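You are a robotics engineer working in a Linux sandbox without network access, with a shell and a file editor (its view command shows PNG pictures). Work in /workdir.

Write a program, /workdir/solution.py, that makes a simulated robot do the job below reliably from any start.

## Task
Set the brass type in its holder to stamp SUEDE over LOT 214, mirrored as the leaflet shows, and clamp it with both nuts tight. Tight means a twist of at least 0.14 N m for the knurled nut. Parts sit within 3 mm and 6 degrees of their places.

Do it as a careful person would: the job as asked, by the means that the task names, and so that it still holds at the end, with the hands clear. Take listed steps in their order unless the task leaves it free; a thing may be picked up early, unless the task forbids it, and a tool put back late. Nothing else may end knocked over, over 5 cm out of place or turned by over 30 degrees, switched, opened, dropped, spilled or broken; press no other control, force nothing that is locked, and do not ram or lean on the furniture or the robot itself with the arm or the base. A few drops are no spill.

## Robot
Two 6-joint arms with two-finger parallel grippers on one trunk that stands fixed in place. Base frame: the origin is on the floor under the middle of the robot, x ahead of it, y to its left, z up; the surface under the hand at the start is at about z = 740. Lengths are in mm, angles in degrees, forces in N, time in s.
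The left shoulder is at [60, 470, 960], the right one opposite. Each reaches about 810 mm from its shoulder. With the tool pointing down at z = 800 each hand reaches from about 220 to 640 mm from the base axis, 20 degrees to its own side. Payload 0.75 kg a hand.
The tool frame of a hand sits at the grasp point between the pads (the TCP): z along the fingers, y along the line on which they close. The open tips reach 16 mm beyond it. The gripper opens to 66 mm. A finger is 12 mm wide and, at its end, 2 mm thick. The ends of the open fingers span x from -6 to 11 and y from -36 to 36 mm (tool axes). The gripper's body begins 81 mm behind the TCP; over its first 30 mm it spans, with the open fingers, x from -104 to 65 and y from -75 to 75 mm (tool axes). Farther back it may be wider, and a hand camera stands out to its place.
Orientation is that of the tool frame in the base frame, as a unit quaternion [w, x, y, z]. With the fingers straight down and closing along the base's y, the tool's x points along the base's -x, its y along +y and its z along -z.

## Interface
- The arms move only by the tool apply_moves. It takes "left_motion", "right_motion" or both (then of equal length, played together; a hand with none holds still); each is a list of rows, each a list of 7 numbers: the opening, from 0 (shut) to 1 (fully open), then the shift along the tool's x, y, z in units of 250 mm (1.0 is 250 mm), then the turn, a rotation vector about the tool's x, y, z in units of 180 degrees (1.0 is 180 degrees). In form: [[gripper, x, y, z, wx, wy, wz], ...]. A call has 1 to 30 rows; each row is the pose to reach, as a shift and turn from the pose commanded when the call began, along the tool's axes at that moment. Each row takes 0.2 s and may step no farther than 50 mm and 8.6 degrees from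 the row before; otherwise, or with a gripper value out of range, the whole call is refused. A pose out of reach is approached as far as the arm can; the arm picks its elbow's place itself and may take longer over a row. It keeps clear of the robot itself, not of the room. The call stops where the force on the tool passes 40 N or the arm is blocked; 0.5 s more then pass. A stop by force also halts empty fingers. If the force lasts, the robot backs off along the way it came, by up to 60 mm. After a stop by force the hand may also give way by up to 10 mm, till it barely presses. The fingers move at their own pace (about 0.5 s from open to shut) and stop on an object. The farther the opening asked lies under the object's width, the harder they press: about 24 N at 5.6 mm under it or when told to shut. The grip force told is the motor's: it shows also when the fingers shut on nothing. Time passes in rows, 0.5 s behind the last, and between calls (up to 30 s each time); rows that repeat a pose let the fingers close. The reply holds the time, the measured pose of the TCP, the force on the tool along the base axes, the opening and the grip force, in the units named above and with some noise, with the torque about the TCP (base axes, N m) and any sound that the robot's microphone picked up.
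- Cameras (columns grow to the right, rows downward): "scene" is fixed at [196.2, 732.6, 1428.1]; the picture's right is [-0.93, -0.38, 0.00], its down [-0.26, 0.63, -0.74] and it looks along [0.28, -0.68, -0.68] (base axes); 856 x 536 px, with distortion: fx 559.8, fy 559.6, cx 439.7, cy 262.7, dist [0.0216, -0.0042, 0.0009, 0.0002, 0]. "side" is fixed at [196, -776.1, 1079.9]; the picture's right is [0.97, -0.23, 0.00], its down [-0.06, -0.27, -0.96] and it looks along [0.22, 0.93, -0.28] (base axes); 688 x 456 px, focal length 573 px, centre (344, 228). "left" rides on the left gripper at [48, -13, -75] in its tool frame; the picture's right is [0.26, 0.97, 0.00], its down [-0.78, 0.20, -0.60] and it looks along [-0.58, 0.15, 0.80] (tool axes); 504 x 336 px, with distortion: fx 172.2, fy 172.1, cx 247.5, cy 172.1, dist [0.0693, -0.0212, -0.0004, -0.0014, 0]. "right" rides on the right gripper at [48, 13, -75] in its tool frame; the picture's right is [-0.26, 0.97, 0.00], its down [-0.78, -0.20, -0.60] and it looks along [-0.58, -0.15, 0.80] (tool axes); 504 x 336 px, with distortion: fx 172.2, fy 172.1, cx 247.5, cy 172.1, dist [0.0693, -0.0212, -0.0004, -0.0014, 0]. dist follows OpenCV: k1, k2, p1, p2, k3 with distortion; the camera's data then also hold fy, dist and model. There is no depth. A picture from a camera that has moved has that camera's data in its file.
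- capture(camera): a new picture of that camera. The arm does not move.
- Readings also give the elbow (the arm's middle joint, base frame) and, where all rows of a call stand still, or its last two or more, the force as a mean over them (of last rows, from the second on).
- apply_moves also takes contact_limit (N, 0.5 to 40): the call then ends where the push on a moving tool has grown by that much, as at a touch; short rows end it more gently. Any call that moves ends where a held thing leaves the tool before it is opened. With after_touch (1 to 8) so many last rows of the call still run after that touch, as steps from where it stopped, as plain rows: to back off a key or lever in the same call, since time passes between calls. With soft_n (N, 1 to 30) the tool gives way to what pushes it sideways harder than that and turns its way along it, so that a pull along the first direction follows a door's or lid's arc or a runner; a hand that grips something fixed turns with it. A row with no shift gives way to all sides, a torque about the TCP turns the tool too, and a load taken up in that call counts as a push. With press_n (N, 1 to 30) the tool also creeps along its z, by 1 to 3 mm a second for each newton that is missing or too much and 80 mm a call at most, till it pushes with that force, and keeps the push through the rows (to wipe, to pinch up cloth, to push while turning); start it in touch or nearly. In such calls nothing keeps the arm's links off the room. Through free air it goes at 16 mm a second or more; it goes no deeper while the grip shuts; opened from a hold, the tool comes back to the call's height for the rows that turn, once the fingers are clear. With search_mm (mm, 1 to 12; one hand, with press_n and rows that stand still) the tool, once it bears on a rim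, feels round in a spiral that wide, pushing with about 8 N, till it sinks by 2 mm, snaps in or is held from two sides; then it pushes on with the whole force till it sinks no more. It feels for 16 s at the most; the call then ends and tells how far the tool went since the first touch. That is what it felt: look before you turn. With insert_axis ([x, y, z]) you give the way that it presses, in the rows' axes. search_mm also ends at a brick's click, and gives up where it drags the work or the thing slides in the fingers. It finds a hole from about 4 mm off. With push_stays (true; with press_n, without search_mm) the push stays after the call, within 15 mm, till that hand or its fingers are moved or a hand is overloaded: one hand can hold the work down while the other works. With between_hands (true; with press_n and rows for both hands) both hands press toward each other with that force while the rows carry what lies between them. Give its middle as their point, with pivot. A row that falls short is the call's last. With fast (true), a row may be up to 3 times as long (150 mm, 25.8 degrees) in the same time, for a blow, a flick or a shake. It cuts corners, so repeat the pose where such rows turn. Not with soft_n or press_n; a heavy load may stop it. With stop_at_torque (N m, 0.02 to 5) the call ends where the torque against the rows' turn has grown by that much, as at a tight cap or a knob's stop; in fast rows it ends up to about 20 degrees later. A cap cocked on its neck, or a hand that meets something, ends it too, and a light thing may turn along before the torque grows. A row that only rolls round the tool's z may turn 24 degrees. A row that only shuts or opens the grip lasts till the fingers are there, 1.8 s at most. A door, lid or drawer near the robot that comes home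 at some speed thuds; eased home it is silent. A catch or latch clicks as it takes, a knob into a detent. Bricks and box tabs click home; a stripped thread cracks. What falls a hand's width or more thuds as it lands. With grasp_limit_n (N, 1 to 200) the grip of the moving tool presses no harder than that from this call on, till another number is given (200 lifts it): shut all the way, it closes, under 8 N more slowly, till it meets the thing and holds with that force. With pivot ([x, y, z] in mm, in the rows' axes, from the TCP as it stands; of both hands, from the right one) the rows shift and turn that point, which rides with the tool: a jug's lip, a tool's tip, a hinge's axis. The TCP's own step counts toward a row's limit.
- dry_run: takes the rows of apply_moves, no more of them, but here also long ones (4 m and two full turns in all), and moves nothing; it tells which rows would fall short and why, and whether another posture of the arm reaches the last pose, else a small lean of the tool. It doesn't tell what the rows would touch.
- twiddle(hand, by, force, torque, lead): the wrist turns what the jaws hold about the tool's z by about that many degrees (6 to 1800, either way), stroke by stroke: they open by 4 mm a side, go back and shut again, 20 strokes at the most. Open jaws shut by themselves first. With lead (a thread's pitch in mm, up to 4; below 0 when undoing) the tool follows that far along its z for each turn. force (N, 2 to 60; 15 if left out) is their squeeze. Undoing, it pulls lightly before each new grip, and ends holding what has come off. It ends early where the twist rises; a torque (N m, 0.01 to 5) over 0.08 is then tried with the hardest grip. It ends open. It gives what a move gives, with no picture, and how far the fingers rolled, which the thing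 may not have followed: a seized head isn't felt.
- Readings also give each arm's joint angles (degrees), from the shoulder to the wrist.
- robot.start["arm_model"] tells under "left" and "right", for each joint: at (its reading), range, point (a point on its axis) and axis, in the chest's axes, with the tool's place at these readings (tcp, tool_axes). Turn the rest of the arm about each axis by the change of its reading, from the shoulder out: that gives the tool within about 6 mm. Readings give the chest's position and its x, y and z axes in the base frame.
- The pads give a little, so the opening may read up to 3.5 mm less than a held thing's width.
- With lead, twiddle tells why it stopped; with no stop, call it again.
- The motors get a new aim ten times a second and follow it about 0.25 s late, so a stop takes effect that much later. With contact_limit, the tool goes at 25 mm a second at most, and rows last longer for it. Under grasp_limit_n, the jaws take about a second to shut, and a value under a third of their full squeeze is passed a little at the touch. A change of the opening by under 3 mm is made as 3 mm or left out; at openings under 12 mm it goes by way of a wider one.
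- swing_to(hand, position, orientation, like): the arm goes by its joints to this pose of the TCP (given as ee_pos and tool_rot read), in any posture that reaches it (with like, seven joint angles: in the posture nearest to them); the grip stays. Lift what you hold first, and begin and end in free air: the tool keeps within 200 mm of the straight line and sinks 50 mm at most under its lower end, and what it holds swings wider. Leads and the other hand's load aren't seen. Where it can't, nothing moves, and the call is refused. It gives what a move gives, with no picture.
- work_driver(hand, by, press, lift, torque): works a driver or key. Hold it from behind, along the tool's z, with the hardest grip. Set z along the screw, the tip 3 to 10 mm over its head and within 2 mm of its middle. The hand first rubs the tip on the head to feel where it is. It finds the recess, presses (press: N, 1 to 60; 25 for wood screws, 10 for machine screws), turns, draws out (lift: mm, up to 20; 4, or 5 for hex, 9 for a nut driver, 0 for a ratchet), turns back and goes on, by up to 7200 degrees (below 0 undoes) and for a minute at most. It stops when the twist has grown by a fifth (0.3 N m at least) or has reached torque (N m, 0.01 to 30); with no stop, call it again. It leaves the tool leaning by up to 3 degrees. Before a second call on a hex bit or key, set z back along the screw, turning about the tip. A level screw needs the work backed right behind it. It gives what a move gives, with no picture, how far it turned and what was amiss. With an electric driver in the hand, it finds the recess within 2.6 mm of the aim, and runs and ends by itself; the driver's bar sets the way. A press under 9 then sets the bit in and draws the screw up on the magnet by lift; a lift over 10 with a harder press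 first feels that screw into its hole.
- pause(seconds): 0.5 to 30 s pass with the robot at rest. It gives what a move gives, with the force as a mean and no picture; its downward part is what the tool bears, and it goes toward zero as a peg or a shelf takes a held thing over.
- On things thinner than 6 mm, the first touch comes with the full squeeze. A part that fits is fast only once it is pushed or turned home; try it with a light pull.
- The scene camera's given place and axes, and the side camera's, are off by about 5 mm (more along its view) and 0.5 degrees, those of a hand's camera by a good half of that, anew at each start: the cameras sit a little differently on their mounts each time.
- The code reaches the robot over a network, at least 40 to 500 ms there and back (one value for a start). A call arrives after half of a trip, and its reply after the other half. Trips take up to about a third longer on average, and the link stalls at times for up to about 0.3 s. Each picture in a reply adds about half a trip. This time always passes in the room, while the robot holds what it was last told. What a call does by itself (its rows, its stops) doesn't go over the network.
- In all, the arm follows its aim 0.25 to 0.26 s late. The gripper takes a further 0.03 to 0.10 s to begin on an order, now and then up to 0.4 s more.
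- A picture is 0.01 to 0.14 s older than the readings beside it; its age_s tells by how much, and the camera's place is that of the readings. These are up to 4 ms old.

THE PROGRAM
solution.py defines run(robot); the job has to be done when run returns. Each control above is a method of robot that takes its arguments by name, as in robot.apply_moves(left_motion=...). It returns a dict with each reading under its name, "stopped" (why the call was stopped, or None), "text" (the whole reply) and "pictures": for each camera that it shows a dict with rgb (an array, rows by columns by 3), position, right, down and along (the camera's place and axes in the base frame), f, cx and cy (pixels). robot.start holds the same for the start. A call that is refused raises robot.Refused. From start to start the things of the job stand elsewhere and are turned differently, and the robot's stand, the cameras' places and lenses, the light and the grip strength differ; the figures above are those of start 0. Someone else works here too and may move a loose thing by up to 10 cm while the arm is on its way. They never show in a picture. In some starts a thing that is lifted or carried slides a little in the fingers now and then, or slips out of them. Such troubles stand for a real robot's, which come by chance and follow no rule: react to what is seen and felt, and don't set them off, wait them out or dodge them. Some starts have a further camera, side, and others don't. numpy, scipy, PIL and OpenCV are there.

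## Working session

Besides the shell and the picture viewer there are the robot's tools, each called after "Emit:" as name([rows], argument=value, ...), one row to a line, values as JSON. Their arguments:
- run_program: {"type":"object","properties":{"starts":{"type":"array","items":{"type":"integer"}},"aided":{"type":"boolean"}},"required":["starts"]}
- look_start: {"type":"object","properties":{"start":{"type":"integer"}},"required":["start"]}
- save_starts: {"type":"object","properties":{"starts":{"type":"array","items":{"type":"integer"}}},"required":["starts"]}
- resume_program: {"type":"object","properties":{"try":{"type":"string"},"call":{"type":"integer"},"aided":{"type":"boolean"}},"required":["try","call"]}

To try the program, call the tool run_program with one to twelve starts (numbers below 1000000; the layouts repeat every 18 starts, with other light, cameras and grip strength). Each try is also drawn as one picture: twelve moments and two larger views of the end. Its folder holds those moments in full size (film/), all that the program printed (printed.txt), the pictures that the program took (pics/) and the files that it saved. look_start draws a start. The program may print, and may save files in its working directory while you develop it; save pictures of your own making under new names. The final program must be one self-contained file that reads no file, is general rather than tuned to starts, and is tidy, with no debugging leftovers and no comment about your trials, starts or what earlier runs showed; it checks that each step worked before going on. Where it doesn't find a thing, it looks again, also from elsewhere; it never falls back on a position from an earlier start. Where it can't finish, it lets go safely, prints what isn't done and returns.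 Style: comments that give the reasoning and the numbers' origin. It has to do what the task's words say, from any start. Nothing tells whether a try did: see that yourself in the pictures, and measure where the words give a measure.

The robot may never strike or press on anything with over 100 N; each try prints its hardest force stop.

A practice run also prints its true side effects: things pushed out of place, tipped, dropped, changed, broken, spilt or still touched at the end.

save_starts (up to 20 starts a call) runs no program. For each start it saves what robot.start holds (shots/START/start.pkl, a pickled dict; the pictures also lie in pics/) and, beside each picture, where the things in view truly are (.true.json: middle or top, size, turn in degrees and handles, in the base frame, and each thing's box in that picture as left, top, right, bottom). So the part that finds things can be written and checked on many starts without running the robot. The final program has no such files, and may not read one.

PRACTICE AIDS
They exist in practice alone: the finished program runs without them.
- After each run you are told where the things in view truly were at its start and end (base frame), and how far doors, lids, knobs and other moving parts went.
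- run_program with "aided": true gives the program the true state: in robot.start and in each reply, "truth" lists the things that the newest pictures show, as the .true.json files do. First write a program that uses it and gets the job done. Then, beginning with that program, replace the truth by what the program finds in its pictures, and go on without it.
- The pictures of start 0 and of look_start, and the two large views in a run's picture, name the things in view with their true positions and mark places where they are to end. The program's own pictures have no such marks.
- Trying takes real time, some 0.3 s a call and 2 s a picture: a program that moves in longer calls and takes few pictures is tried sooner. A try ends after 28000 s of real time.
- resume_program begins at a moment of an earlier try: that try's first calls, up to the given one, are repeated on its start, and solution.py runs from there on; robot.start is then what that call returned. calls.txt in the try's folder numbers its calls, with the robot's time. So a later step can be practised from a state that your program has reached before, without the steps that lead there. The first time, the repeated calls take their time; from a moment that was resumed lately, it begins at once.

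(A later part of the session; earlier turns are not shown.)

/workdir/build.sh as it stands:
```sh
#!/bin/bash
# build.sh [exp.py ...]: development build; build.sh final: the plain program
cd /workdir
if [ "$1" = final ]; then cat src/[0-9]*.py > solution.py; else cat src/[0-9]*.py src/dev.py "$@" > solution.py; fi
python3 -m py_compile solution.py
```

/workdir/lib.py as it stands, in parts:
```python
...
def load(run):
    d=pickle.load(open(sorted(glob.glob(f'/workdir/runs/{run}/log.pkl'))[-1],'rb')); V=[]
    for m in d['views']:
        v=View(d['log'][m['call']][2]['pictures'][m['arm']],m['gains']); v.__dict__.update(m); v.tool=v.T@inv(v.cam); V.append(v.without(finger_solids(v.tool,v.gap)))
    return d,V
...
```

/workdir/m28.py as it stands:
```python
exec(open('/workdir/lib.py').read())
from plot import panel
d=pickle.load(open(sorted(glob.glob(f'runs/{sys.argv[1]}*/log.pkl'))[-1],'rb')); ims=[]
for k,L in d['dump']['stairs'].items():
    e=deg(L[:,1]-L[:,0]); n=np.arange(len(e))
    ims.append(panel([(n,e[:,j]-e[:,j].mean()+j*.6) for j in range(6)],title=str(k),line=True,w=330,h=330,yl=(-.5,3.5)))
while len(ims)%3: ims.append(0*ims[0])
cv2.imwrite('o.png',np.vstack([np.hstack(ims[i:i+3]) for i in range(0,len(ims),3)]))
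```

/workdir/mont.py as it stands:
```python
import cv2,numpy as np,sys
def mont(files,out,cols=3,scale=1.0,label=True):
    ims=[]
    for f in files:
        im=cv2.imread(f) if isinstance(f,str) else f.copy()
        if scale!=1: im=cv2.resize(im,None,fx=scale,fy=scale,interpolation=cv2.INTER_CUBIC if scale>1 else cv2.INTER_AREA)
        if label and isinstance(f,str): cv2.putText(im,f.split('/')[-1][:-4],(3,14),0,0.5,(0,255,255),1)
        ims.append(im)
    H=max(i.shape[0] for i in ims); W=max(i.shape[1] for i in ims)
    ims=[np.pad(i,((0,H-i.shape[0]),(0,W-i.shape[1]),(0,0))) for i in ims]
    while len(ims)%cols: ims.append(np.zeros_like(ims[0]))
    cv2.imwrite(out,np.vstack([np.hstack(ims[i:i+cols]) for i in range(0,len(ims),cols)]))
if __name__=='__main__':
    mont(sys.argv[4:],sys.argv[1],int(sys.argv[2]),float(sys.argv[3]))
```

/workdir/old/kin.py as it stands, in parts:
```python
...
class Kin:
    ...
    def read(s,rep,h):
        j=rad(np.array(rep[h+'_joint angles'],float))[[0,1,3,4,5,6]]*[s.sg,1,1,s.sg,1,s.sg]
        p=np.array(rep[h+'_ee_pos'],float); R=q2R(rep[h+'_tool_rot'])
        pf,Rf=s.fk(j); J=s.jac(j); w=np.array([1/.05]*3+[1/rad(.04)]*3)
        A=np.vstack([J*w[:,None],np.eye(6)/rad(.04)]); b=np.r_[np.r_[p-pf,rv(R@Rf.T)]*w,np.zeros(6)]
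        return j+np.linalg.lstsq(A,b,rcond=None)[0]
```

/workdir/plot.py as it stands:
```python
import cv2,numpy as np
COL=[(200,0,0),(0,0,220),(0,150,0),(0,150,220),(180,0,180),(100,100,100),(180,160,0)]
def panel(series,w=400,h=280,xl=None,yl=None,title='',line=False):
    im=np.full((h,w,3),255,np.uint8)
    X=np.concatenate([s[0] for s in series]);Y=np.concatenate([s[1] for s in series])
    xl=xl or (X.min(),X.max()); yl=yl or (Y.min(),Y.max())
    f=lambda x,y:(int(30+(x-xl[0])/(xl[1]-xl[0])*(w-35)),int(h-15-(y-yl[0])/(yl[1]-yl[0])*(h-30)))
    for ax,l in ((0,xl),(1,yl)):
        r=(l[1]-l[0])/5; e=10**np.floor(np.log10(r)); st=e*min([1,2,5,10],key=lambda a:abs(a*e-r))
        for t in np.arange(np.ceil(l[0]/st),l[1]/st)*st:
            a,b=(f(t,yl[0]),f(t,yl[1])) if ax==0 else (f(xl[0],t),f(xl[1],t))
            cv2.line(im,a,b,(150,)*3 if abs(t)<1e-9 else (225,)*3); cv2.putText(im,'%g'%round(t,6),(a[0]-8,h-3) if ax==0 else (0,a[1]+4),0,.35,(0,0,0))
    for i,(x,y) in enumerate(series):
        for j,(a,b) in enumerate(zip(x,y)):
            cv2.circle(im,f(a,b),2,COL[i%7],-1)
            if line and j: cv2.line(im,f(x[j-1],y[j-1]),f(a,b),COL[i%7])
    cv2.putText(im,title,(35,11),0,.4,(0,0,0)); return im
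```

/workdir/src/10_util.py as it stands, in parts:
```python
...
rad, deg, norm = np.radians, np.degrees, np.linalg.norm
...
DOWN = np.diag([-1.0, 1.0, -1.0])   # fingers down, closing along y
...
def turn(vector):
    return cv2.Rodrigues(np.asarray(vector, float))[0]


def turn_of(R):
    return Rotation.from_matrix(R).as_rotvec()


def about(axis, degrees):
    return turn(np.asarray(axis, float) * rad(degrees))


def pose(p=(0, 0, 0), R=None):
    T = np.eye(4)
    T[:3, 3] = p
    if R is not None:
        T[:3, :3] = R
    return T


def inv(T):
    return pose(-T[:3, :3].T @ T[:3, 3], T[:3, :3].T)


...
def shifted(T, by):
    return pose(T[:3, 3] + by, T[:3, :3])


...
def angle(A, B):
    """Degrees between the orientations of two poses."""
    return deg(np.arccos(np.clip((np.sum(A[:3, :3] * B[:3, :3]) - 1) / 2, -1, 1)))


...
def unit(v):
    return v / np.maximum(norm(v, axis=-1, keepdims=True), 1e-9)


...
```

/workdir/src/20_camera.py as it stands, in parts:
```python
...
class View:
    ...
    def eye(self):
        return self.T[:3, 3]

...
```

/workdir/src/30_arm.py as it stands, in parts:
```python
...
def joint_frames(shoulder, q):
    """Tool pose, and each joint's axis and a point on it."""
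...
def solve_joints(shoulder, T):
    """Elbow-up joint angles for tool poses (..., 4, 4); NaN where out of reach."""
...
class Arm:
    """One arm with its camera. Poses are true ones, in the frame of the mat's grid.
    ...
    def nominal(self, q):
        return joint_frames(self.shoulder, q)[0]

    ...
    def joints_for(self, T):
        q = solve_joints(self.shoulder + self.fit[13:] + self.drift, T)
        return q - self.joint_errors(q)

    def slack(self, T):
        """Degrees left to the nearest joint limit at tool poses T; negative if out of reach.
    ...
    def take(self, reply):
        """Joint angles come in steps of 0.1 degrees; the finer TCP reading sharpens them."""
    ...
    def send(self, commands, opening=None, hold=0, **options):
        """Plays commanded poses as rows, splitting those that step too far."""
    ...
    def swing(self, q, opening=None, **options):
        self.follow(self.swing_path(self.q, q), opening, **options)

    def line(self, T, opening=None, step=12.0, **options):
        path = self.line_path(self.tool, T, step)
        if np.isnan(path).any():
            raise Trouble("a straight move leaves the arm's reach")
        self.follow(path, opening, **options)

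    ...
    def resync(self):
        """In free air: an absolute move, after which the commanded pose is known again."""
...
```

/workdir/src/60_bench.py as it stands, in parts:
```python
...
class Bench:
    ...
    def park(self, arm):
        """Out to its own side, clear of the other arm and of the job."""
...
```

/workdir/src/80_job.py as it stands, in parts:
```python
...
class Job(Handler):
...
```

Emit:
run_program(starts=[7], aided=true)

```text
start 7: the program ran to its end; ended at 249 s after 282 calls; force stops 0; side effects: none; picture: runs/021_start7/film.png
truly, at the start (base frame, mm): type holder middle [400.0, 200.0, 759.0], turned -1.0 degrees; brass type middle [460.0, -117.0, 763.0], turned 144.0 degrees; brass type middle [578.0, 447.0, 753.0], turned 154.0 degrees; brass type middle [439.0, 108.0, 753.0], turned 5.0 degrees; brass type middle [329.0, 399.0, 753.0], turned 31.0 degrees; brass type middle [515.0, 412.0, 753.0], turned 93.0 degrees; brass type middle [557.0, -18.0, 753.0], turned -129.0 degrees; brass type middle [564.0, 331.0, 753.0], turned -107.0 degrees; brass type middle [492.0, 113.0, 753.0], turned 168.0 degrees; spacer block middle [474.0, 408.0, 760.0], turned -143.0 degrees; brass type middle [524.0, 281.0, 753.0], turned 43.0 degrees; brass type middle [467.0, 63.0, 753.0], turned -77.0 degrees; brass type middle [330.0, -167.0, 753.0], turned -152.0 degrees; clamp bar middle [552.0, 151.0, 758.0], turned -90.0 degrees; knurled nut middle [631.0, 488.0, 744.0], turned 89.0 degrees; knurled nut middle [509.0, -153.0, 744.0], turned 176.0 degrees
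truly, at the end (base frame, mm): type holder middle [400.0, 200.0, 759.0], turned -1.0 degrees; brass type middle [460.0, -117.0, 763.0], turned 144.0 degrees; brass type middle [578.0, 447.0, 753.0], turned 154.0 degrees; brass type middle [439.0, 108.0, 753.0], turned 5.0 degrees; brass type middle [329.0, 399.0, 753.0], turned 31.0 degrees; brass type middle [515.0, 412.0, 753.0], turned 93.0 degrees; brass type middle [557.0, -18.0, 753.0], turned -129.0 degrees; brass type middle [564.0, 331.0, 753.0], turned -107.0 degrees; brass type middle [492.0, 113.0, 753.0], turned 168.0 degrees; spacer block middle [474.0, 408.0, 760.0], turned -143.0 degrees; brass type middle [524.0, 281.0, 753.0], turned 43.0 degrees; brass type middle [467.0, 63.0, 753.0], turned -77.0 degrees; brass type middle [330.0, -167.0, 753.0], turned -152.0 degrees; clamp bar middle [552.0, 151.0, 758.0], turned -90.0 degrees; knurled nut middle [631.0, 488.0, 744.0], turned 89.0 degrees; knurled nut middle [509.0, -153.0, 744.0], turned 176.0 degrees
```

```bash
cd /workdir && python3 m28.py 021
```

```text
(no output)
```

View /workdir/o.png

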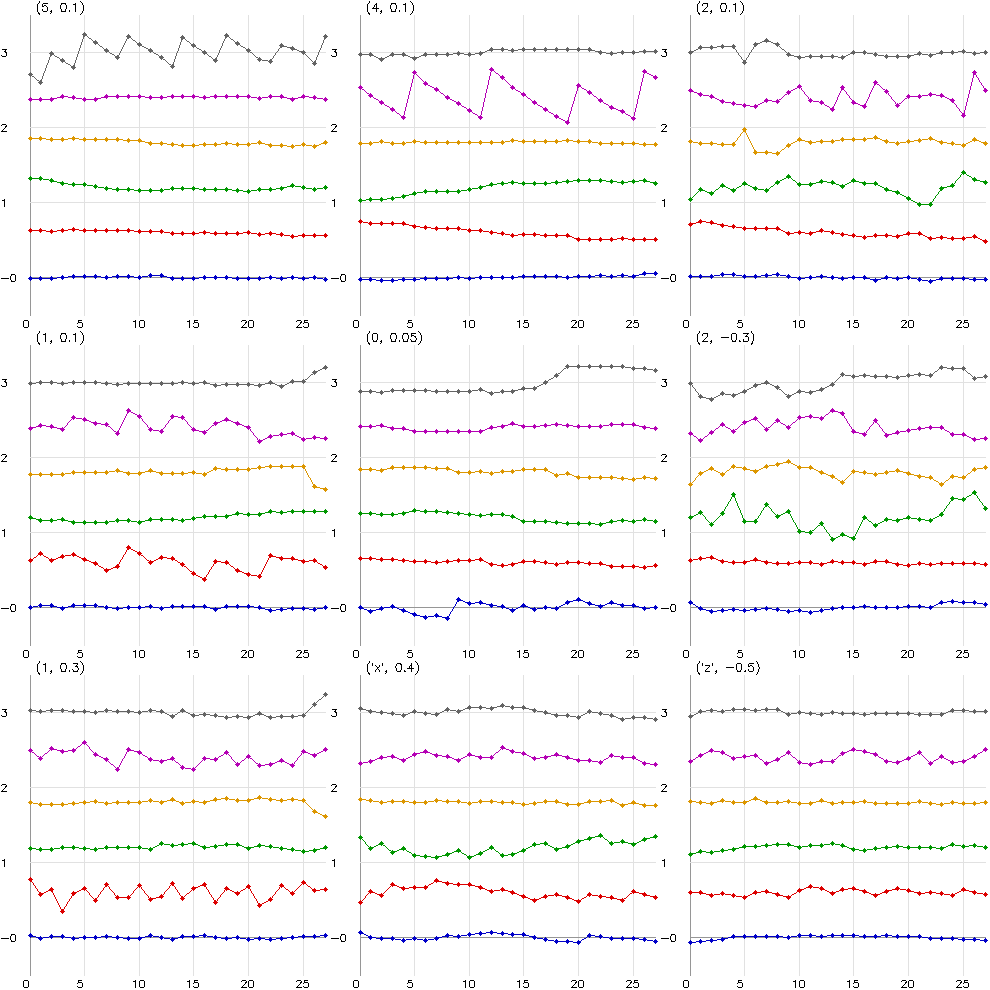

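```bash
cd /workdir && cat > m29.py <<'E'
exec(open('/workdir/lib.py').read())
d=pickle.load(open('runs/021_start7/log.pkl','rb')); S=d['dump']['stairs']; sh=np.array([60,470,960.])
for k in [(5,.1),(4,.1),(1,.1)]:
    L=S[k]; print(k); j=k[0]
    print(' dq',deg(np.diff(L[:,1,j])))
    print(' q-aim',deg(L[:,1,j]-L[:,0,j]))
    print(' aim',deg(L[[0,-1],0]))
L=S[1,.1]; print('dq4',deg(np.diff(L[:,1,4])))
L=S[1,.3]; print('dq1',deg(np.diff(L[:,1,1])));print('dq4',deg(np.diff(L[:,1,4])))
E
python3 m29.py
```

```text
(5, 0.1)
 dq [ 0.    0.48  0.    0.01  0.54 -0.   -0.    0.    0.38 -0.    0.02  0.   -0.01  0.48  0.    0.    0.    0.42 -0.    0.   -0.01  0.07  0.32  0.06  0.05 -0.05  0.46]
 q-aim [-0.46 -0.56 -0.18 -0.28 -0.37  0.07 -0.03 -0.14 -0.24  0.04 -0.06 -0.14 -0.24 -0.36  0.03 -0.07 -0.17 -0.27  0.05 -0.05 -0.15 -0.26 -0.29 -0.07 -0.11 -0.17 -0.31  0.05]
 aim [[-31.41  21.27 100.27  -0.09  56.74 -29.26]
 [-31.41  21.27 100.27  -0.09  56.74 -26.56]]
(4, 0.1)
 dq [-0.01 -0.    0.01 -0.    0.71 -0.05  0.01  0.    0.02  0.01  0.01  0.74 -0.01 -0.03 -0.    0.    0.01 -0.    0.03  0.59  0.    0.    0.01  0.05  0.    0.73  0.01]
 q-aim [-0.1  -0.21 -0.31 -0.41 -0.51  0.1  -0.05 -0.14 -0.24 -0.32 -0.41 -0.5   0.14  0.03 -0.1  -0.21 -0.31 -0.4  -0.5  -0.57 -0.08 -0.18 -0.28 -0.37 -0.42 -0.52  0.11  0.03]
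 aim [[-31.39  21.49 100.07   0.07  59.29 -31.5 ]
 [-31.39  21.49 100.07   0.07  61.99 -31.5 ]]
(1, 0.1)
 dq [ 0.19  0.01  0.16  0.13  0.03  0.04  0.01  0.15  0.35  0.03 -0.02  0.17  0.08  0.02 -0.01  0.02  0.33  0.1  -0.01  0.04  0.07  0.38  0.06  0.11  0.05  0.12  0.01]
 q-aim [ 0.21  0.29  0.21  0.26  0.29  0.22  0.16  0.08  0.13  0.38  0.3   0.18  0.25  0.23  0.15  0.04 -0.04  0.19  0.19  0.08  0.01 -0.01  0.27  0.23  0.24  0.19  0.21  0.12]
 aim [[-31.44  23.52 100.47  -0.14  56.6  -31.42]
 [-31.44  26.22 100.47  -0.14  56.6  -31.42]]
dq4 [ 0.03 -0.01 -0.05  0.16 -0.02 -0.06 -0.01 -0.13  0.31 -0.07 -0.18 -0.03  0.2  -0.01 -0.16 -0.03  0.11  0.06 -0.05 -0.06 -0.19  0.07  0.03  0.02 -0.09  0.03 -0.01]
dq1 [ 0.11  0.37 -0.    0.55  0.37  0.14  0.51  0.13  0.29  0.47  0.1   0.34  0.48  0.1   0.44  0.35  0.06  0.49  0.23  0.39  0.04  0.39  0.48  0.19  0.45  0.19  0.31]
dq4 [-0.1   0.13 -0.04  0.02  0.1  -0.17 -0.06 -0.14  0.27 -0.04 -0.1  -0.03  0.05 -0.12 -0.02  0.14 -0.01  0.1  -0.15  0.1  -0.12  0.01  0.05 -0.07  0.19 -0.05  0.07]
```

```bash
cd /workdir && cat > exp10.py <<'E'
def main(spy):
    b=Job(spy); out=DUMP['stairs']={}; rng=np.random.default_rng(0)
    for a in b.arms: a.resync()
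    arm=b.arms[0]; b.park(b.arms[1])
    q0=arm.joints_for(pose([420,250,850],DOWN))
    for j in (5,4):
        arm.swing(q0); arm.resync(); a0=solve_joints(arm.shoulder,arm.command); e=np.eye(6)[j]; L=[]
        for k in range(50):
            r=.05*k; dl=rng.uniform(0,2.5)
            arm.send([arm.nominal(a0+e*rad(x)) for x in (r-4,r-4,r-4,r)],hold=1); q1=arm.q.copy()
            arm.send([arm.nominal(a0+e*rad(r+dl))],hold=1); L.append((r,dl,deg(q1-a0),deg(arm.q-a0)))
        out[j]=L
E
./build.sh explib.py exp10.py; cat > m28.py <<'E'
exec(open('/workdir/lib.py').read())
from plot import panel
d=pickle.load(open(sorted(glob.glob(f'runs/{sys.argv[1]}*/log.pkl'))[-1],'rb')); ims=[]
for j,L in d['dump']['stairs'].items():
    r,dl,a,b=(np.array(x) for x in zip(*L))
    ims.append(np.hstack([panel([(r,a[:,j]-r)]+[(r,a[:,k]-a[:,k].mean()+o) for k,o in ((3,.5),(9-j,1))],title=f'j{j} big step: q-aim over r',line=True,w=330,h=260),panel([(dl,b[:,j]-a[:,j])],title='dq over step',w=330,h=260),panel([(r+dl,b[:,j]-r-dl)],title='q-aim over r+step',w=330,h=260)]))
cv2.imwrite('o.png',np.vstack(ims))
E
```

```text
(no output)
```

Emit:
run_program(starts=[7], aided=true)

```text
start 7: the program ran to its end; ended at 279 s after 207 calls; force stops 0; side effects: none; picture: runs/022_start7/film.png
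truly, at the start (base frame, mm): type holder middle [400.0, 200.0, 759.0], turned -1.0 degrees; brass type middle [460.0, -117.0, 763.0], turned 144.0 degrees; brass type middle [578.0, 447.0, 753.0], turned 154.0 degrees; brass type middle [439.0, 108.0, 753.0], turned 5.0 degrees; brass type middle [329.0, 399.0, 753.0], turned 31.0 degrees; brass type middle [515.0, 412.0, 753.0], turned 93.0 degrees; brass type middle [557.0, -18.0, 753.0], turned -129.0 degrees; brass type middle [564.0, 331.0, 753.0], turned -107.0 degrees; brass type middle [492.0, 113.0, 753.0], turned 168.0 degrees; spacer block middle [474.0, 408.0, 760.0], turned -143.0 degrees; brass type middle [524.0, 281.0, 753.0], turned 43.0 degrees; brass type middle [467.0, 63.0, 753.0], turned -77.0 degrees; brass type middle [330.0, -167.0, 753.0], turned -152.0 degrees; clamp bar middle [552.0, 151.0, 758.0], turned -90.0 degrees; knurled nut middle [631.0, 488.0, 744.0], turned 89.0 degrees; knurled nut middle [509.0, -153.0, 744.0], turned 176.0 degrees
truly, at the end (base frame, mm): type holder middle [400.0, 200.0, 759.0], turned -1.0 degrees; brass type middle [460.0, -117.0, 763.0], turned 144.0 degrees; brass type middle [578.0, 447.0, 753.0], turned 154.0 degrees; brass type middle [439.0, 108.0, 753.0], turned 5.0 degrees; brass type middle [329.0, 399.0, 753.0], turned 31.0 degrees; brass type middle [515.0, 412.0, 753.0], turned 93.0 degrees; brass type middle [557.0, -18.0, 753.0], turned -129.0 degrees; brass type middle [564.0, 331.0, 753.0], turned -107.0 degrees; brass type middle [492.0, 113.0, 753.0], turned 168.0 degrees; spacer block middle [474.0, 408.0, 760.0], turned -143.0 degrees; brass type middle [524.0, 281.0, 753.0], turned 43.0 degrees; brass type middle [467.0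, 63.0, 753.0], turned -77.0 degrees; brass type middle [330.0, -167.0, 753.0], turned -152.0 degrees; clamp bar middle [552.0, 151.0, 758.0], turned -90.0 degrees; knurled nut middle [631.0, 488.0, 744.0], turned 89.0 degrees; knurled nut middle [509.0, -153.0, 744.0], turned 176.0 degrees
```

```bash
cd /workdir && python3 m28.py 022
```

```text
(no output)
```

View /workdir/o.png

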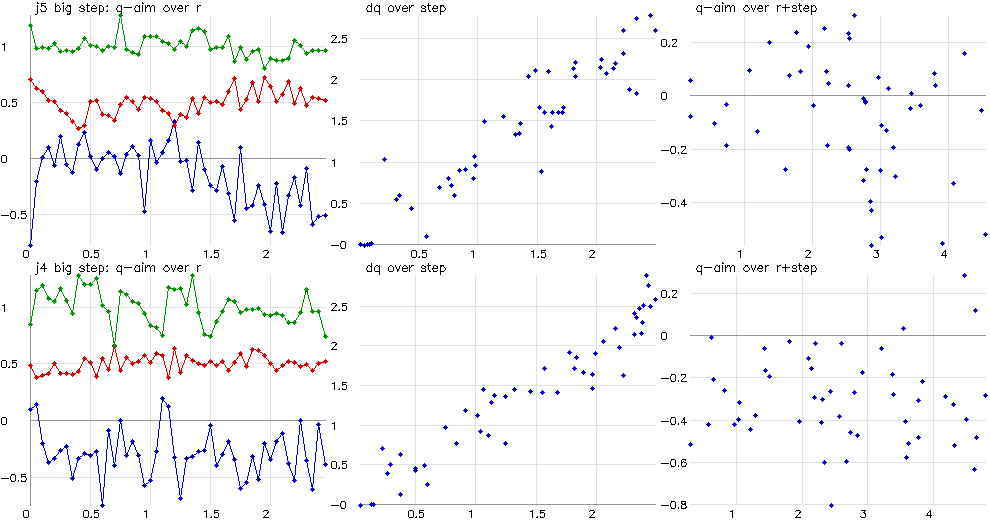

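```bash
cd /workdir && cat > exp10.py <<'E'
def main(spy):
    b=Job(spy); out=DUMP['stairs']={}; rng=np.random.default_rng(0)
    for a in b.arms: a.resync()
    arm=b.arms[0]; b.park(b.arms[1])
    q0=arm.joints_for(pose([420,250,850],DOWN))
    def go(q):
        T=arm.nominal(q); x,y,z,w=Rotation.from_matrix(T[:3,:3]).as_quat().tolist()
        arm.take(spy.swing_to(hand=arm.name,position=T[:3,3].tolist(),orientation=[w,x,y,z],like=arm.reply[arm.name+'_joint angles'])); arm.command=T
    for j in (5,4):
        arm.swing(q0); arm.resync(); a0=solve_joints(arm.shoulder,arm.command); e=np.eye(6)[j]; L=[]
        for k in range(30):
            r=.08*k; dl=rng.uniform(0,2.5)
            go(a0+e*rad(r-4)); go(a0+e*rad(r)); q1=arm.q.copy()
            go(a0+e*rad(r+dl)); L.append((r,dl,deg(q1-a0),deg(arm.q-a0)))
        out[j]=L
    C=DUMP['creep']=[]
    for s in (1,-1):
        go(a0-s*rad(5)); go(a0); L=[]
        for k in range(25):
            L.append((arm.reply['time_s'],*deg(arm.q-a0))); arm.take(spy.pause(seconds=1.5))
        C.append(np.array(L))
E
./build.sh explib.py exp10.py; cat >> m28.py <<'E'
C=d['dump']['creep']; print(np.diff([r['time_s'] for n,_,r in d['log'][10:20]]))
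cv2.imwrite('o.png',np.vstack(ims+[np.hstack([panel([(c[:,0]-c[0,0],c[:,1+j]) for c in C for j in js],line=True,w=330,h=260,title=str(js)) for js in ((1,),(2,4),(0,3,5))])]))
E
```

```text
(no output)
```

Emit:
run_program(starts=[7], aided=true)

```text
start 7: the program ran to its end; ended at 281 s after 241 calls; force stops 0; side effects: none; picture: runs/023_start7/film.png
truly, at the start (base frame, mm): type holder middle [400.0, 200.0, 759.0], turned -1.0 degrees; brass type middle [460.0, -117.0, 763.0], turned 144.0 degrees; brass type middle [578.0, 447.0, 753.0], turned 154.0 degrees; brass type middle [439.0, 108.0, 753.0], turned 5.0 degrees; brass type middle [329.0, 399.0, 753.0], turned 31.0 degrees; brass type middle [515.0, 412.0, 753.0], turned 93.0 degrees; brass type middle [557.0, -18.0, 753.0], turned -129.0 degrees; brass type middle [564.0, 331.0, 753.0], turned -107.0 degrees; brass type middle [492.0, 113.0, 753.0], turned 168.0 degrees; spacer block middle [474.0, 408.0, 760.0], turned -143.0 degrees; brass type middle [524.0, 281.0, 753.0], turned 43.0 degrees; brass type middle [467.0, 63.0, 753.0], turned -77.0 degrees; brass type middle [330.0, -167.0, 753.0], turned -152.0 degrees; clamp bar middle [552.0, 151.0, 758.0], turned -90.0 degrees; knurled nut middle [631.0, 488.0, 744.0], turned 89.0 degrees; knurled nut middle [509.0, -153.0, 744.0], turned 176.0 degrees
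truly, at the end (base frame, mm): type holder middle [400.0, 200.0, 759.0], turned -1.0 degrees; brass type middle [460.0, -117.0, 763.0], turned 144.0 degrees; brass type middle [578.0, 447.0, 753.0], turned 154.0 degrees; brass type middle [439.0, 108.0, 753.0], turned 5.0 degrees; brass type middle [329.0, 399.0, 753.0], turned 31.0 degrees; brass type middle [515.0, 412.0, 753.0], turned 93.0 degrees; brass type middle [557.0, -18.0, 753.0], turned -129.0 degrees; brass type middle [564.0, 331.0, 753.0], turned -107.0 degrees; brass type middle [492.0, 113.0, 753.0], turned 168.0 degrees; spacer block middle [474.0, 408.0, 760.0], turned -143.0 degrees; brass type middle [524.0, 281.0, 753.0], turned 43.0 degrees; brass type middle [467.0, 63.0, 753.0], turned -77.0 degrees; brass type middle [330.0, -167.0, 753.0], turned -152.0 degrees; clamp bar middle [552.0, 151.0, 758.0], turned -90.0 degrees; knurled nut middle [631.0, 488.0, 744.0], turned 89.0 degrees; knurled nut middle [509.0, -153.0, 744.0], turned 176.0 degrees
```

```bash
cd /workdir && python3 m28.py 023
```

```text
[0.8 0.9 0.9 0.8 0.9 0.8 0.9 0.8 0.9]
```

View /workdir/o.png

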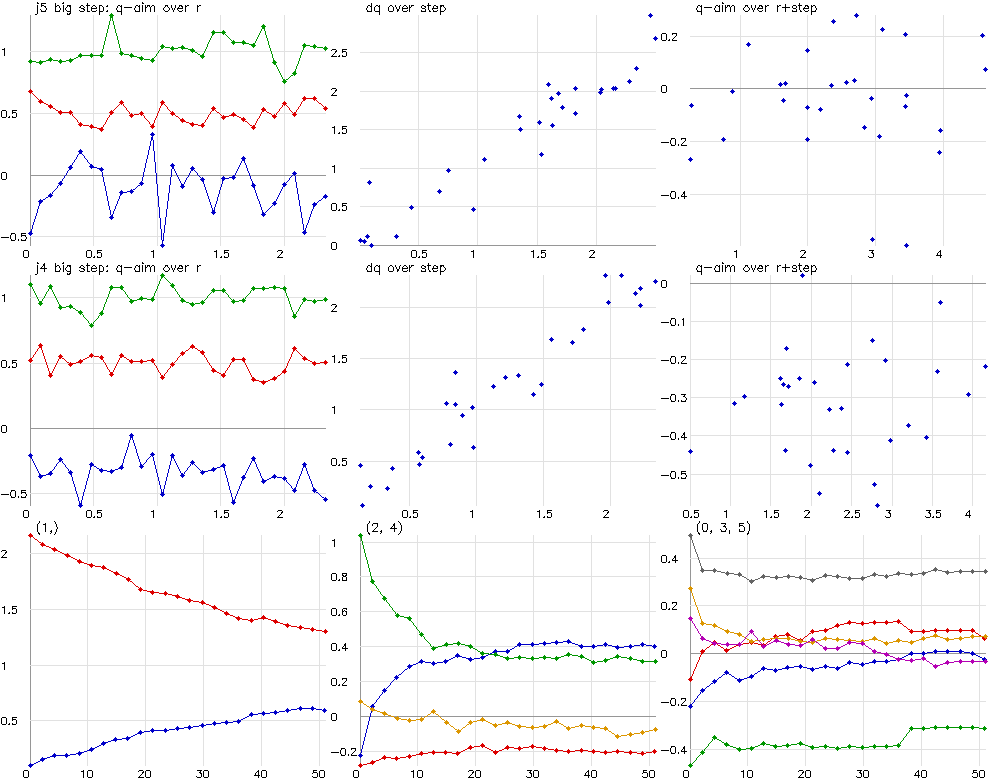

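```bash
cd /workdir
cat > exp10.py <<'E'
def trim(arm,T,kp,ki,hold,n=9):
    start,total,L=arm.command,0,[]
    N,axes,points=joint_frames(arm.shoulder,arm.q)
    J=np.c_[np.cross(axes,N[:3,3]-points),axes].T
    M=(J[:3]*[1,.1,1,1,1,1])@np.linalg.inv(J)[:,:3]
    G=np.linalg.solve(M.T@M+.01*np.eye(3),M.T)
    for _ in range(n):
        miss=(T-arm.tool)[:3,3]; L.append(miss)
        total=total+ki*miss
        arm.send([shifted(start,G@(total+kp*miss/max(norm(miss)/1.5,1)))],hold=hold)
    return np.array(L),np.linalg.svd(M)[1],angle(T,arm.tool)
def main(spy):
    b=Job(spy); out=DUMP['trim']=[]; rng=np.random.default_rng(0)
    for a in b.arms: a.resync()
    arm=b.arms[0]; b.park(b.arms[1])
    for p,lean in (([420,250,850],0),([400,50,850],0),([560,50,850],30)):
        d=unit(np.r_[p[:2]-arm.shoulder[:2],0]); T0=pose(p,about(np.cross(d,Z),lean)@DOWN)
        arm.swing(arm.joints_for(T0))
        for k in range(12):
            T=shifted(T0,rng.normal(0,15,3)); arm.line(shifted(T,[0,0,25]),ease=False); arm.line(T)
            par=[(1,.5,1),(.5,.7,1),(1.5,.4,2)][k%3]
            out.append((p,par,*trim(arm,shifted(T,[0,0,-1]),*par)))
E
./build.sh explib.py exp10.py; cat > m28.py <<'E'
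exec(open('/workdir/lib.py').read())
from plot import panel
d=pickle.load(open(sorted(glob.glob(f'runs/{sys.argv[1]}*/log.pkl'))[-1],'rb')); R=d['dump']['trim']
for p in sorted({tuple(r[0]) for r in R}):
    for par in sorted({r[1] for r in R}):
        rs=[r for r in R if tuple(r[0])==p and r[1]==par]
        print(p,par,np.sqrt(np.mean([norm(r[2],axis=1)**2 for r in rs],0)),'sv',rs[0][3][-2:],'ang',np.round(max(r[4] for r in rs),1))
E
```

```text
(no output)
```

Emit:
run_program(starts=[7], aided=true)

```text
start 7: the program ran to its end; ended at 501 s after 402 calls; force stops 0; side effects: none; picture: runs/024_start7/film.png
truly, at the start (base frame, mm): type holder middle [400.0, 200.0, 759.0], turned -1.0 degrees; brass type middle [460.0, -117.0, 763.0], turned 144.0 degrees; brass type middle [578.0, 447.0, 753.0], turned 154.0 degrees; brass type middle [439.0, 108.0, 753.0], turned 5.0 degrees; brass type middle [329.0, 399.0, 753.0], turned 31.0 degrees; brass type middle [515.0, 412.0, 753.0], turned 93.0 degrees; brass type middle [557.0, -18.0, 753.0], turned -129.0 degrees; brass type middle [564.0, 331.0, 753.0], turned -107.0 degrees; brass type middle [492.0, 113.0, 753.0], turned 168.0 degrees; spacer block middle [474.0, 408.0, 760.0], turned -143.0 degrees; brass type middle [524.0, 281.0, 753.0], turned 43.0 degrees; brass type middle [467.0, 63.0, 753.0], turned -77.0 degrees; brass type middle [330.0, -167.0, 753.0], turned -152.0 degrees; clamp bar middle [552.0, 151.0, 758.0], turned -90.0 degrees; knurled nut middle [631.0, 488.0, 744.0], turned 89.0 degrees; knurled nut middle [509.0, -153.0, 744.0], turned 176.0 degrees
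truly, at the end (base frame, mm): type holder middle [400.0, 200.0, 759.0], turned -1.0 degrees; brass type middle [460.0, -117.0, 763.0], turned 144.0 degrees; brass type middle [578.0, 447.0, 753.0], turned 154.0 degrees; brass type middle [439.0, 108.0, 753.0], turned 5.0 degrees; brass type middle [329.0, 399.0, 753.0], turned 31.0 degrees; brass type middle [515.0, 412.0, 753.0], turned 93.0 degrees; brass type middle [557.0, -18.0, 753.0], turned -129.0 degrees; brass type middle [564.0, 331.0, 753.0], turned -107.0 degrees; brass type middle [492.0, 113.0, 753.0], turned 168.0 degrees; spacer block middle [474.0, 408.0, 760.0], turned -143.0 degrees; brass type middle [524.0, 281.0, 753.0], turned 43.0 degrees; brass type middle [467.0, 63.0, 753.0], turned -77.0 degrees; brass type middle [330.0, -167.0, 753.0], turned -152.0 degrees; clamp bar middle [552.0, 151.0, 758.0], turned -90.0 degrees; knurled nut middle [631.0, 488.0, 744.0], turned 89.0 degrees; knurled nut middle [509.0, -153.0, 744.0], turned 176.0 degrees
```

```bash
cd /workdir && python3 m28.py 024
```

```text
(400, 50, 850) (0.5, 0.7, 1) [1.53 1.68 1.77 1.69 1.1  0.96 1.05 1.02 0.91] sv [1.   0.34] ang 0.6
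(400, 50, 850) (1, 0.5, 1) [1.65 1.79 1.67 1.37 1.08 0.98 0.81 0.76 0.71] sv [1.   0.34] ang 0.3
(400, 50, 850) (1.5, 0.4, 2) [1.98 1.38 1.2  1.23 1.08 1.15 1.   1.19 0.7 ] sv [1.   0.34] ang 0.5
(420, 250, 850) (0.5, 0.7, 1) [1.55 1.51 1.33 0.84 0.85 1.33 1.22 0.8  0.72] sv [1.   0.36] ang 0.3
(420, 250, 850) (1, 0.5, 1) [1.36 1.61 1.36 0.88 0.89 0.67 0.57 0.46 0.48] sv [1.   0.36] ang 0.4
(420, 250, 850) (1.5, 0.4, 2) [1.62 2.22 1.36 0.86 0.88 0.71 0.63 0.58 0.53] sv [1.   0.35] ang 0.4
(560, 50, 850) (0.5, 0.7, 1) [1.14 1.44 1.51 1.83 1.19 1.18 0.83 0.78 0.64] sv [1.   0.23] ang 0.3
(560, 50, 850) (1, 0.5, 1) [1.79 2.1  1.85 0.83 0.96 0.86 0.93 1.34 0.69] sv [1.   0.24] ang 0.5
(560, 50, 850) (1.5, 0.4, 2) [2.17 2.04 1.41 1.35 1.27 0.74 0.84 0.53 0.58] sv [1.   0.22] ang 0.4
```

```bash
cd /workdir && cat > m30.py <<'E'
exec(open('/workdir/lib.py').read())
from plot import panel
d=pickle.load(open(sorted(glob.glob(f'runs/{sys.argv[1]}*/log.pkl'))[-1],'rb')); F=d['dump']['follow']
class R: start=d['log'][0][2]
arm=Arm(R,'left'); ims=[]
fs=[f for f in F if f['ease']][1:]
for f in [fs[i] for i in (0,1,2,14,15,16,27,28,29)]:
    C=f['cmd']; Q=[];A=[]
    for c in range(f['call'],f['call']+10):
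        n,kw,rep=d['log'][c]
        if c>f['call']: r=np.array(kw['left_motion'][-1]); C=C@pose(r[1:4]*250,turn(r[4:]*np.pi))
        arm.take(rep); Q.append(deg(arm.q)); A.append(deg(solve_joints(arm.shoulder,C)))
    Q=np.array(Q)-Q[0];A=np.array(A)-A[0]; n=np.arange(10)
    ims.append(panel([(n,Z_[:,j]+k*1.5) for k,j in enumerate((0,1,2,4)) for Z_ in (Q,A)],line=True,w=330,h=330,yl=(-.7,5.5)))
cv2.imwrite('o.png',np.vstack([np.hstack(ims[i:i+3]) for i in range(0,len(ims),3)]))
E
sed -i 's/^COL=.*/COL=[(200,0,0),(0,0,220),(0,150,0),(0,150,220),(180,0,180),(100,100,100),(180,160,0),(0,0,0)]/; s/i%7/i%8/g' plot.py; python3 m30.py 024
```

```text
(no output)
```

View /workdir/o.png

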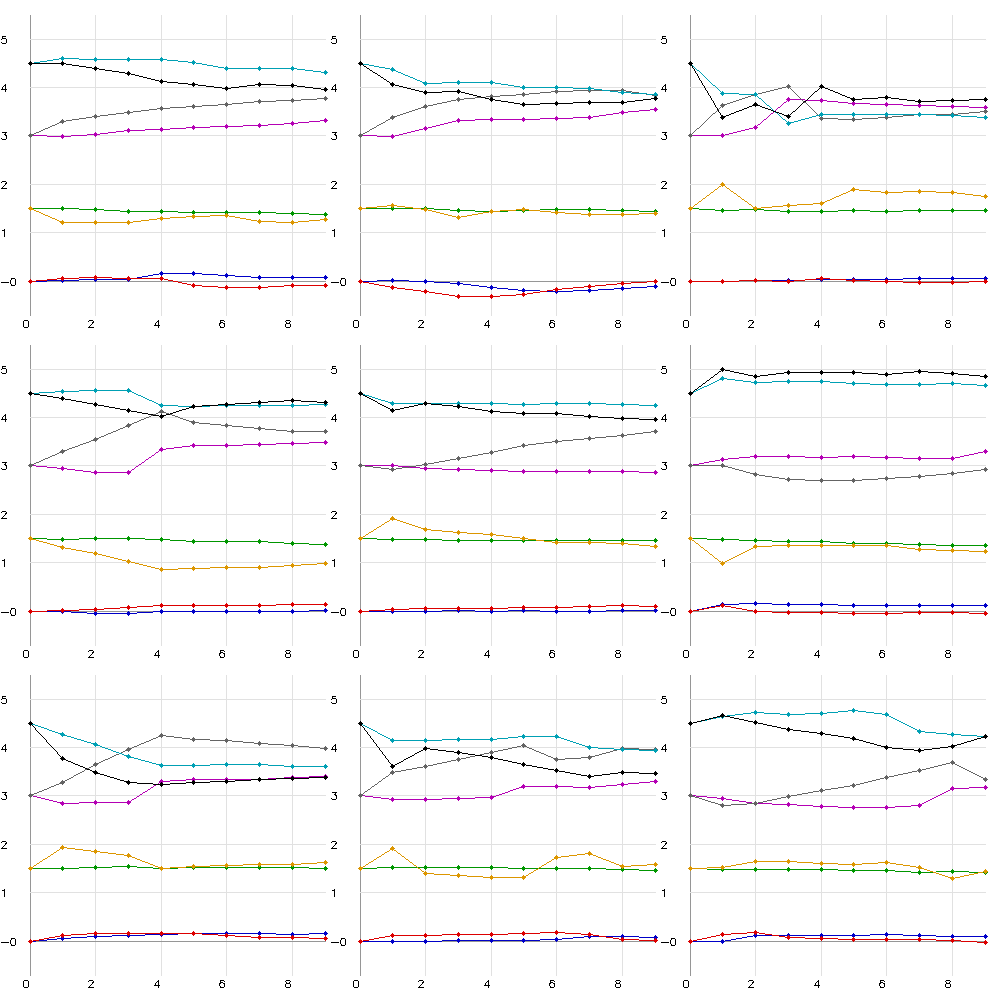

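```bash
cd /workdir && cat > exp10.py <<'E'
def main(spy):
    b=Job(spy); out=DUMP['cloud']=[]; rng=np.random.default_rng(0)
    for a in b.arms: a.resync()
    arm=b.arms[0]; b.park(b.arms[1])
    def go(T):
        x,y,z,w=Rotation.from_matrix(T[:3,:3]).as_quat().tolist()
        arm.take(spy.swing_to(hand=arm.name,position=T[:3,3].tolist(),orientation=[w,x,y,z],like=arm.reply[arm.name+'_joint angles'])); arm.command=T
    T0=pose([420,250,870],about(Z,20)@about(Y,-22)@about(Z,15)@DOWN); arm.swing(arm.joints_for(T0))
    pre=arm.nominal(solve_joints(arm.shoulder,T0)-rad(6))
    for k in range(170):
        if k<10: T=T0
        elif k<50: T=shifted(T0,rng.uniform(-2,2,3))
        elif k<90: T=pose(T0[:3,3],about(Z,rng.uniform(-1.5,1.5))@T0[:3,:3])
        else: T=pose(T0[:3,3],turn(rad(rng.uniform(-1,1,3)))@T0[:3,:3])
        go(pre); go(T); out.append((T,arm.q.copy()))
E
./build.sh explib.py exp10.py; cat > m28.py <<'E'
exec(open('/workdir/lib.py').read())
from plot import panel
d=pickle.load(open(sorted(glob.glob(f'runs/{sys.argv[1]}*/log.pkl'))[-1],'rb')); R=d['dump']['cloud']; sh=np.array([60,470,960.])
T0=R[0][0]; off=np.mean([q-solve_joints(sh,T) for T,q in R],0); print(deg(off))
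six=lambda T:np.r_[(T-T0)[:3,3],deg(turn_of(T[:3,:3]@T0[:3,:3].T))]
W=np.array([six(T) for T,q in R]); G=np.array([six(joint_frames(sh,q-off)[0]) for T,q in R]); E=np.array([deg(q-off-solve_joints(sh,T)) for T,q in R])
for a,b in ((0,10),(10,50),(50,90),(90,170)): print(a,'mean',(G-W)[a:b].mean(0),'sd',(G-W)[a:b].std(0),'joints',E[a:b].std(0))
P=lambda s,t:panel(s,w=330,h=260,title=t)
cv2.imwrite('o.png',np.vstack([np.hstack([P([(W[10:50,i],G[10:50,i])],'shift %d'%i) for i in range(3)]),
 np.hstack([P([(W[50:90,5],G[50:90,i])],'turn z -> %d'%i) for i in (3,4,5)]),np.hstack([P([(G[90:,i],G[90:,j])],'cloud %d %d'%(i,j)) for i,j in ((3,4),(4,5),(3,5))])]))
E
```

```text
(no output)
```

Emit:
run_program(starts=[7], aided=true)

```text
start 7: the program ran to its end; ended at 335 s after 344 calls; force stops 0; side effects: none; picture: runs/025_start7/film.png
truly, at the start (base frame, mm): type holder middle [400.0, 200.0, 759.0], turned -1.0 degrees; brass type middle [460.0, -117.0, 763.0], turned 144.0 degrees; brass type middle [578.0, 447.0, 753.0], turned 154.0 degrees; brass type middle [439.0, 108.0, 753.0], turned 5.0 degrees; brass type middle [329.0, 399.0, 753.0], turned 31.0 degrees; brass type middle [515.0, 412.0, 753.0], turned 93.0 degrees; brass type middle [557.0, -18.0, 753.0], turned -129.0 degrees; brass type middle [564.0, 331.0, 753.0], turned -107.0 degrees; brass type middle [492.0, 113.0, 753.0], turned 168.0 degrees; spacer block middle [474.0, 408.0, 760.0], turned -143.0 degrees; brass type middle [524.0, 281.0, 753.0], turned 43.0 degrees; brass type middle [467.0, 63.0, 753.0], turned -77.0 degrees; brass type middle [330.0, -167.0, 753.0], turned -152.0 degrees; clamp bar middle [552.0, 151.0, 758.0], turned -90.0 degrees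; knurled nut middle [631.0, 488.0, 744.0], turned 89.0 degrees; knurled nut middle [509.0, -153.0, 744.0], turned 176.0 degrees
truly, at the end (base frame, mm): type holder middle [400.0, 200.0, 759.0], turned -1.0 degrees; brass type middle [460.0, -117.0, 763.0], turned 144.0 degrees; brass type middle [578.0, 447.0, 753.0], turned 154.0 degrees; brass type middle [439.0, 108.0, 753.0], turned 5.0 degrees; brass type middle [329.0, 399.0, 753.0], turned 31.0 degrees; brass type middle [515.0, 412.0, 753.0], turned 93.0 degrees; brass type middle [557.0, -18.0, 753.0], turned -129.0 degrees; brass type middle [564.0, 331.0, 753.0], turned -107.0 degrees; brass type middle [492.0, 113.0, 753.0], turned 168.0 degrees; spacer block middle [474.0, 408.0, 760.0], turned -143.0 degrees; brass type middle [524.0, 281.0, 753.0], turned 43.0 degrees; brass type middle [467.0, 63.0, 753.0], turned -77.0 degrees; brass type middle [330.0, -167.0, 753.0], turned -152.0 degrees; clamp bar middle [552.0, 151.0, 758.0], turned -90.0 degrees; knurled nut middle [631.0, 488.0, 744.0], turned 89.0 degrees; knurled nut middle [509.0, -153.0, 744.0], turned 176.0 degrees
```

```bash
cd /workdir && python3 m28.py 025
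```

```text
[-0.2   0.07 -0.27 -0.48 -0.3  -0.18]
0 mean [-0.   -0.03  0.09  0.04 -0.02  0.05] sd [0.29 0.15 0.28 0.05 0.11 0.1 ] joints [0.05 0.07 0.13 0.15 0.14 0.22]
10 mean [0.01 0.03 0.   0.   0.01 0.02] sd [0.22 0.19 0.23 0.09 0.11 0.08] joints [0.06 0.06 0.11 0.19 0.13 0.2 ]
50 mean [ 0.02 -0.05  0.01 -0.02 -0.01 -0.03] sd [0.24 0.23 0.26 0.12 0.1  0.1 ] joints [0.07 0.09 0.14 0.15 0.18 0.2 ]
90 mean [-0.02  0.02 -0.02  0.    0.   -0.  ] sd [0.24 0.24 0.23 0.1  0.12 0.11] joints [0.07 0.06 0.11 0.19 0.15 0.23]
```

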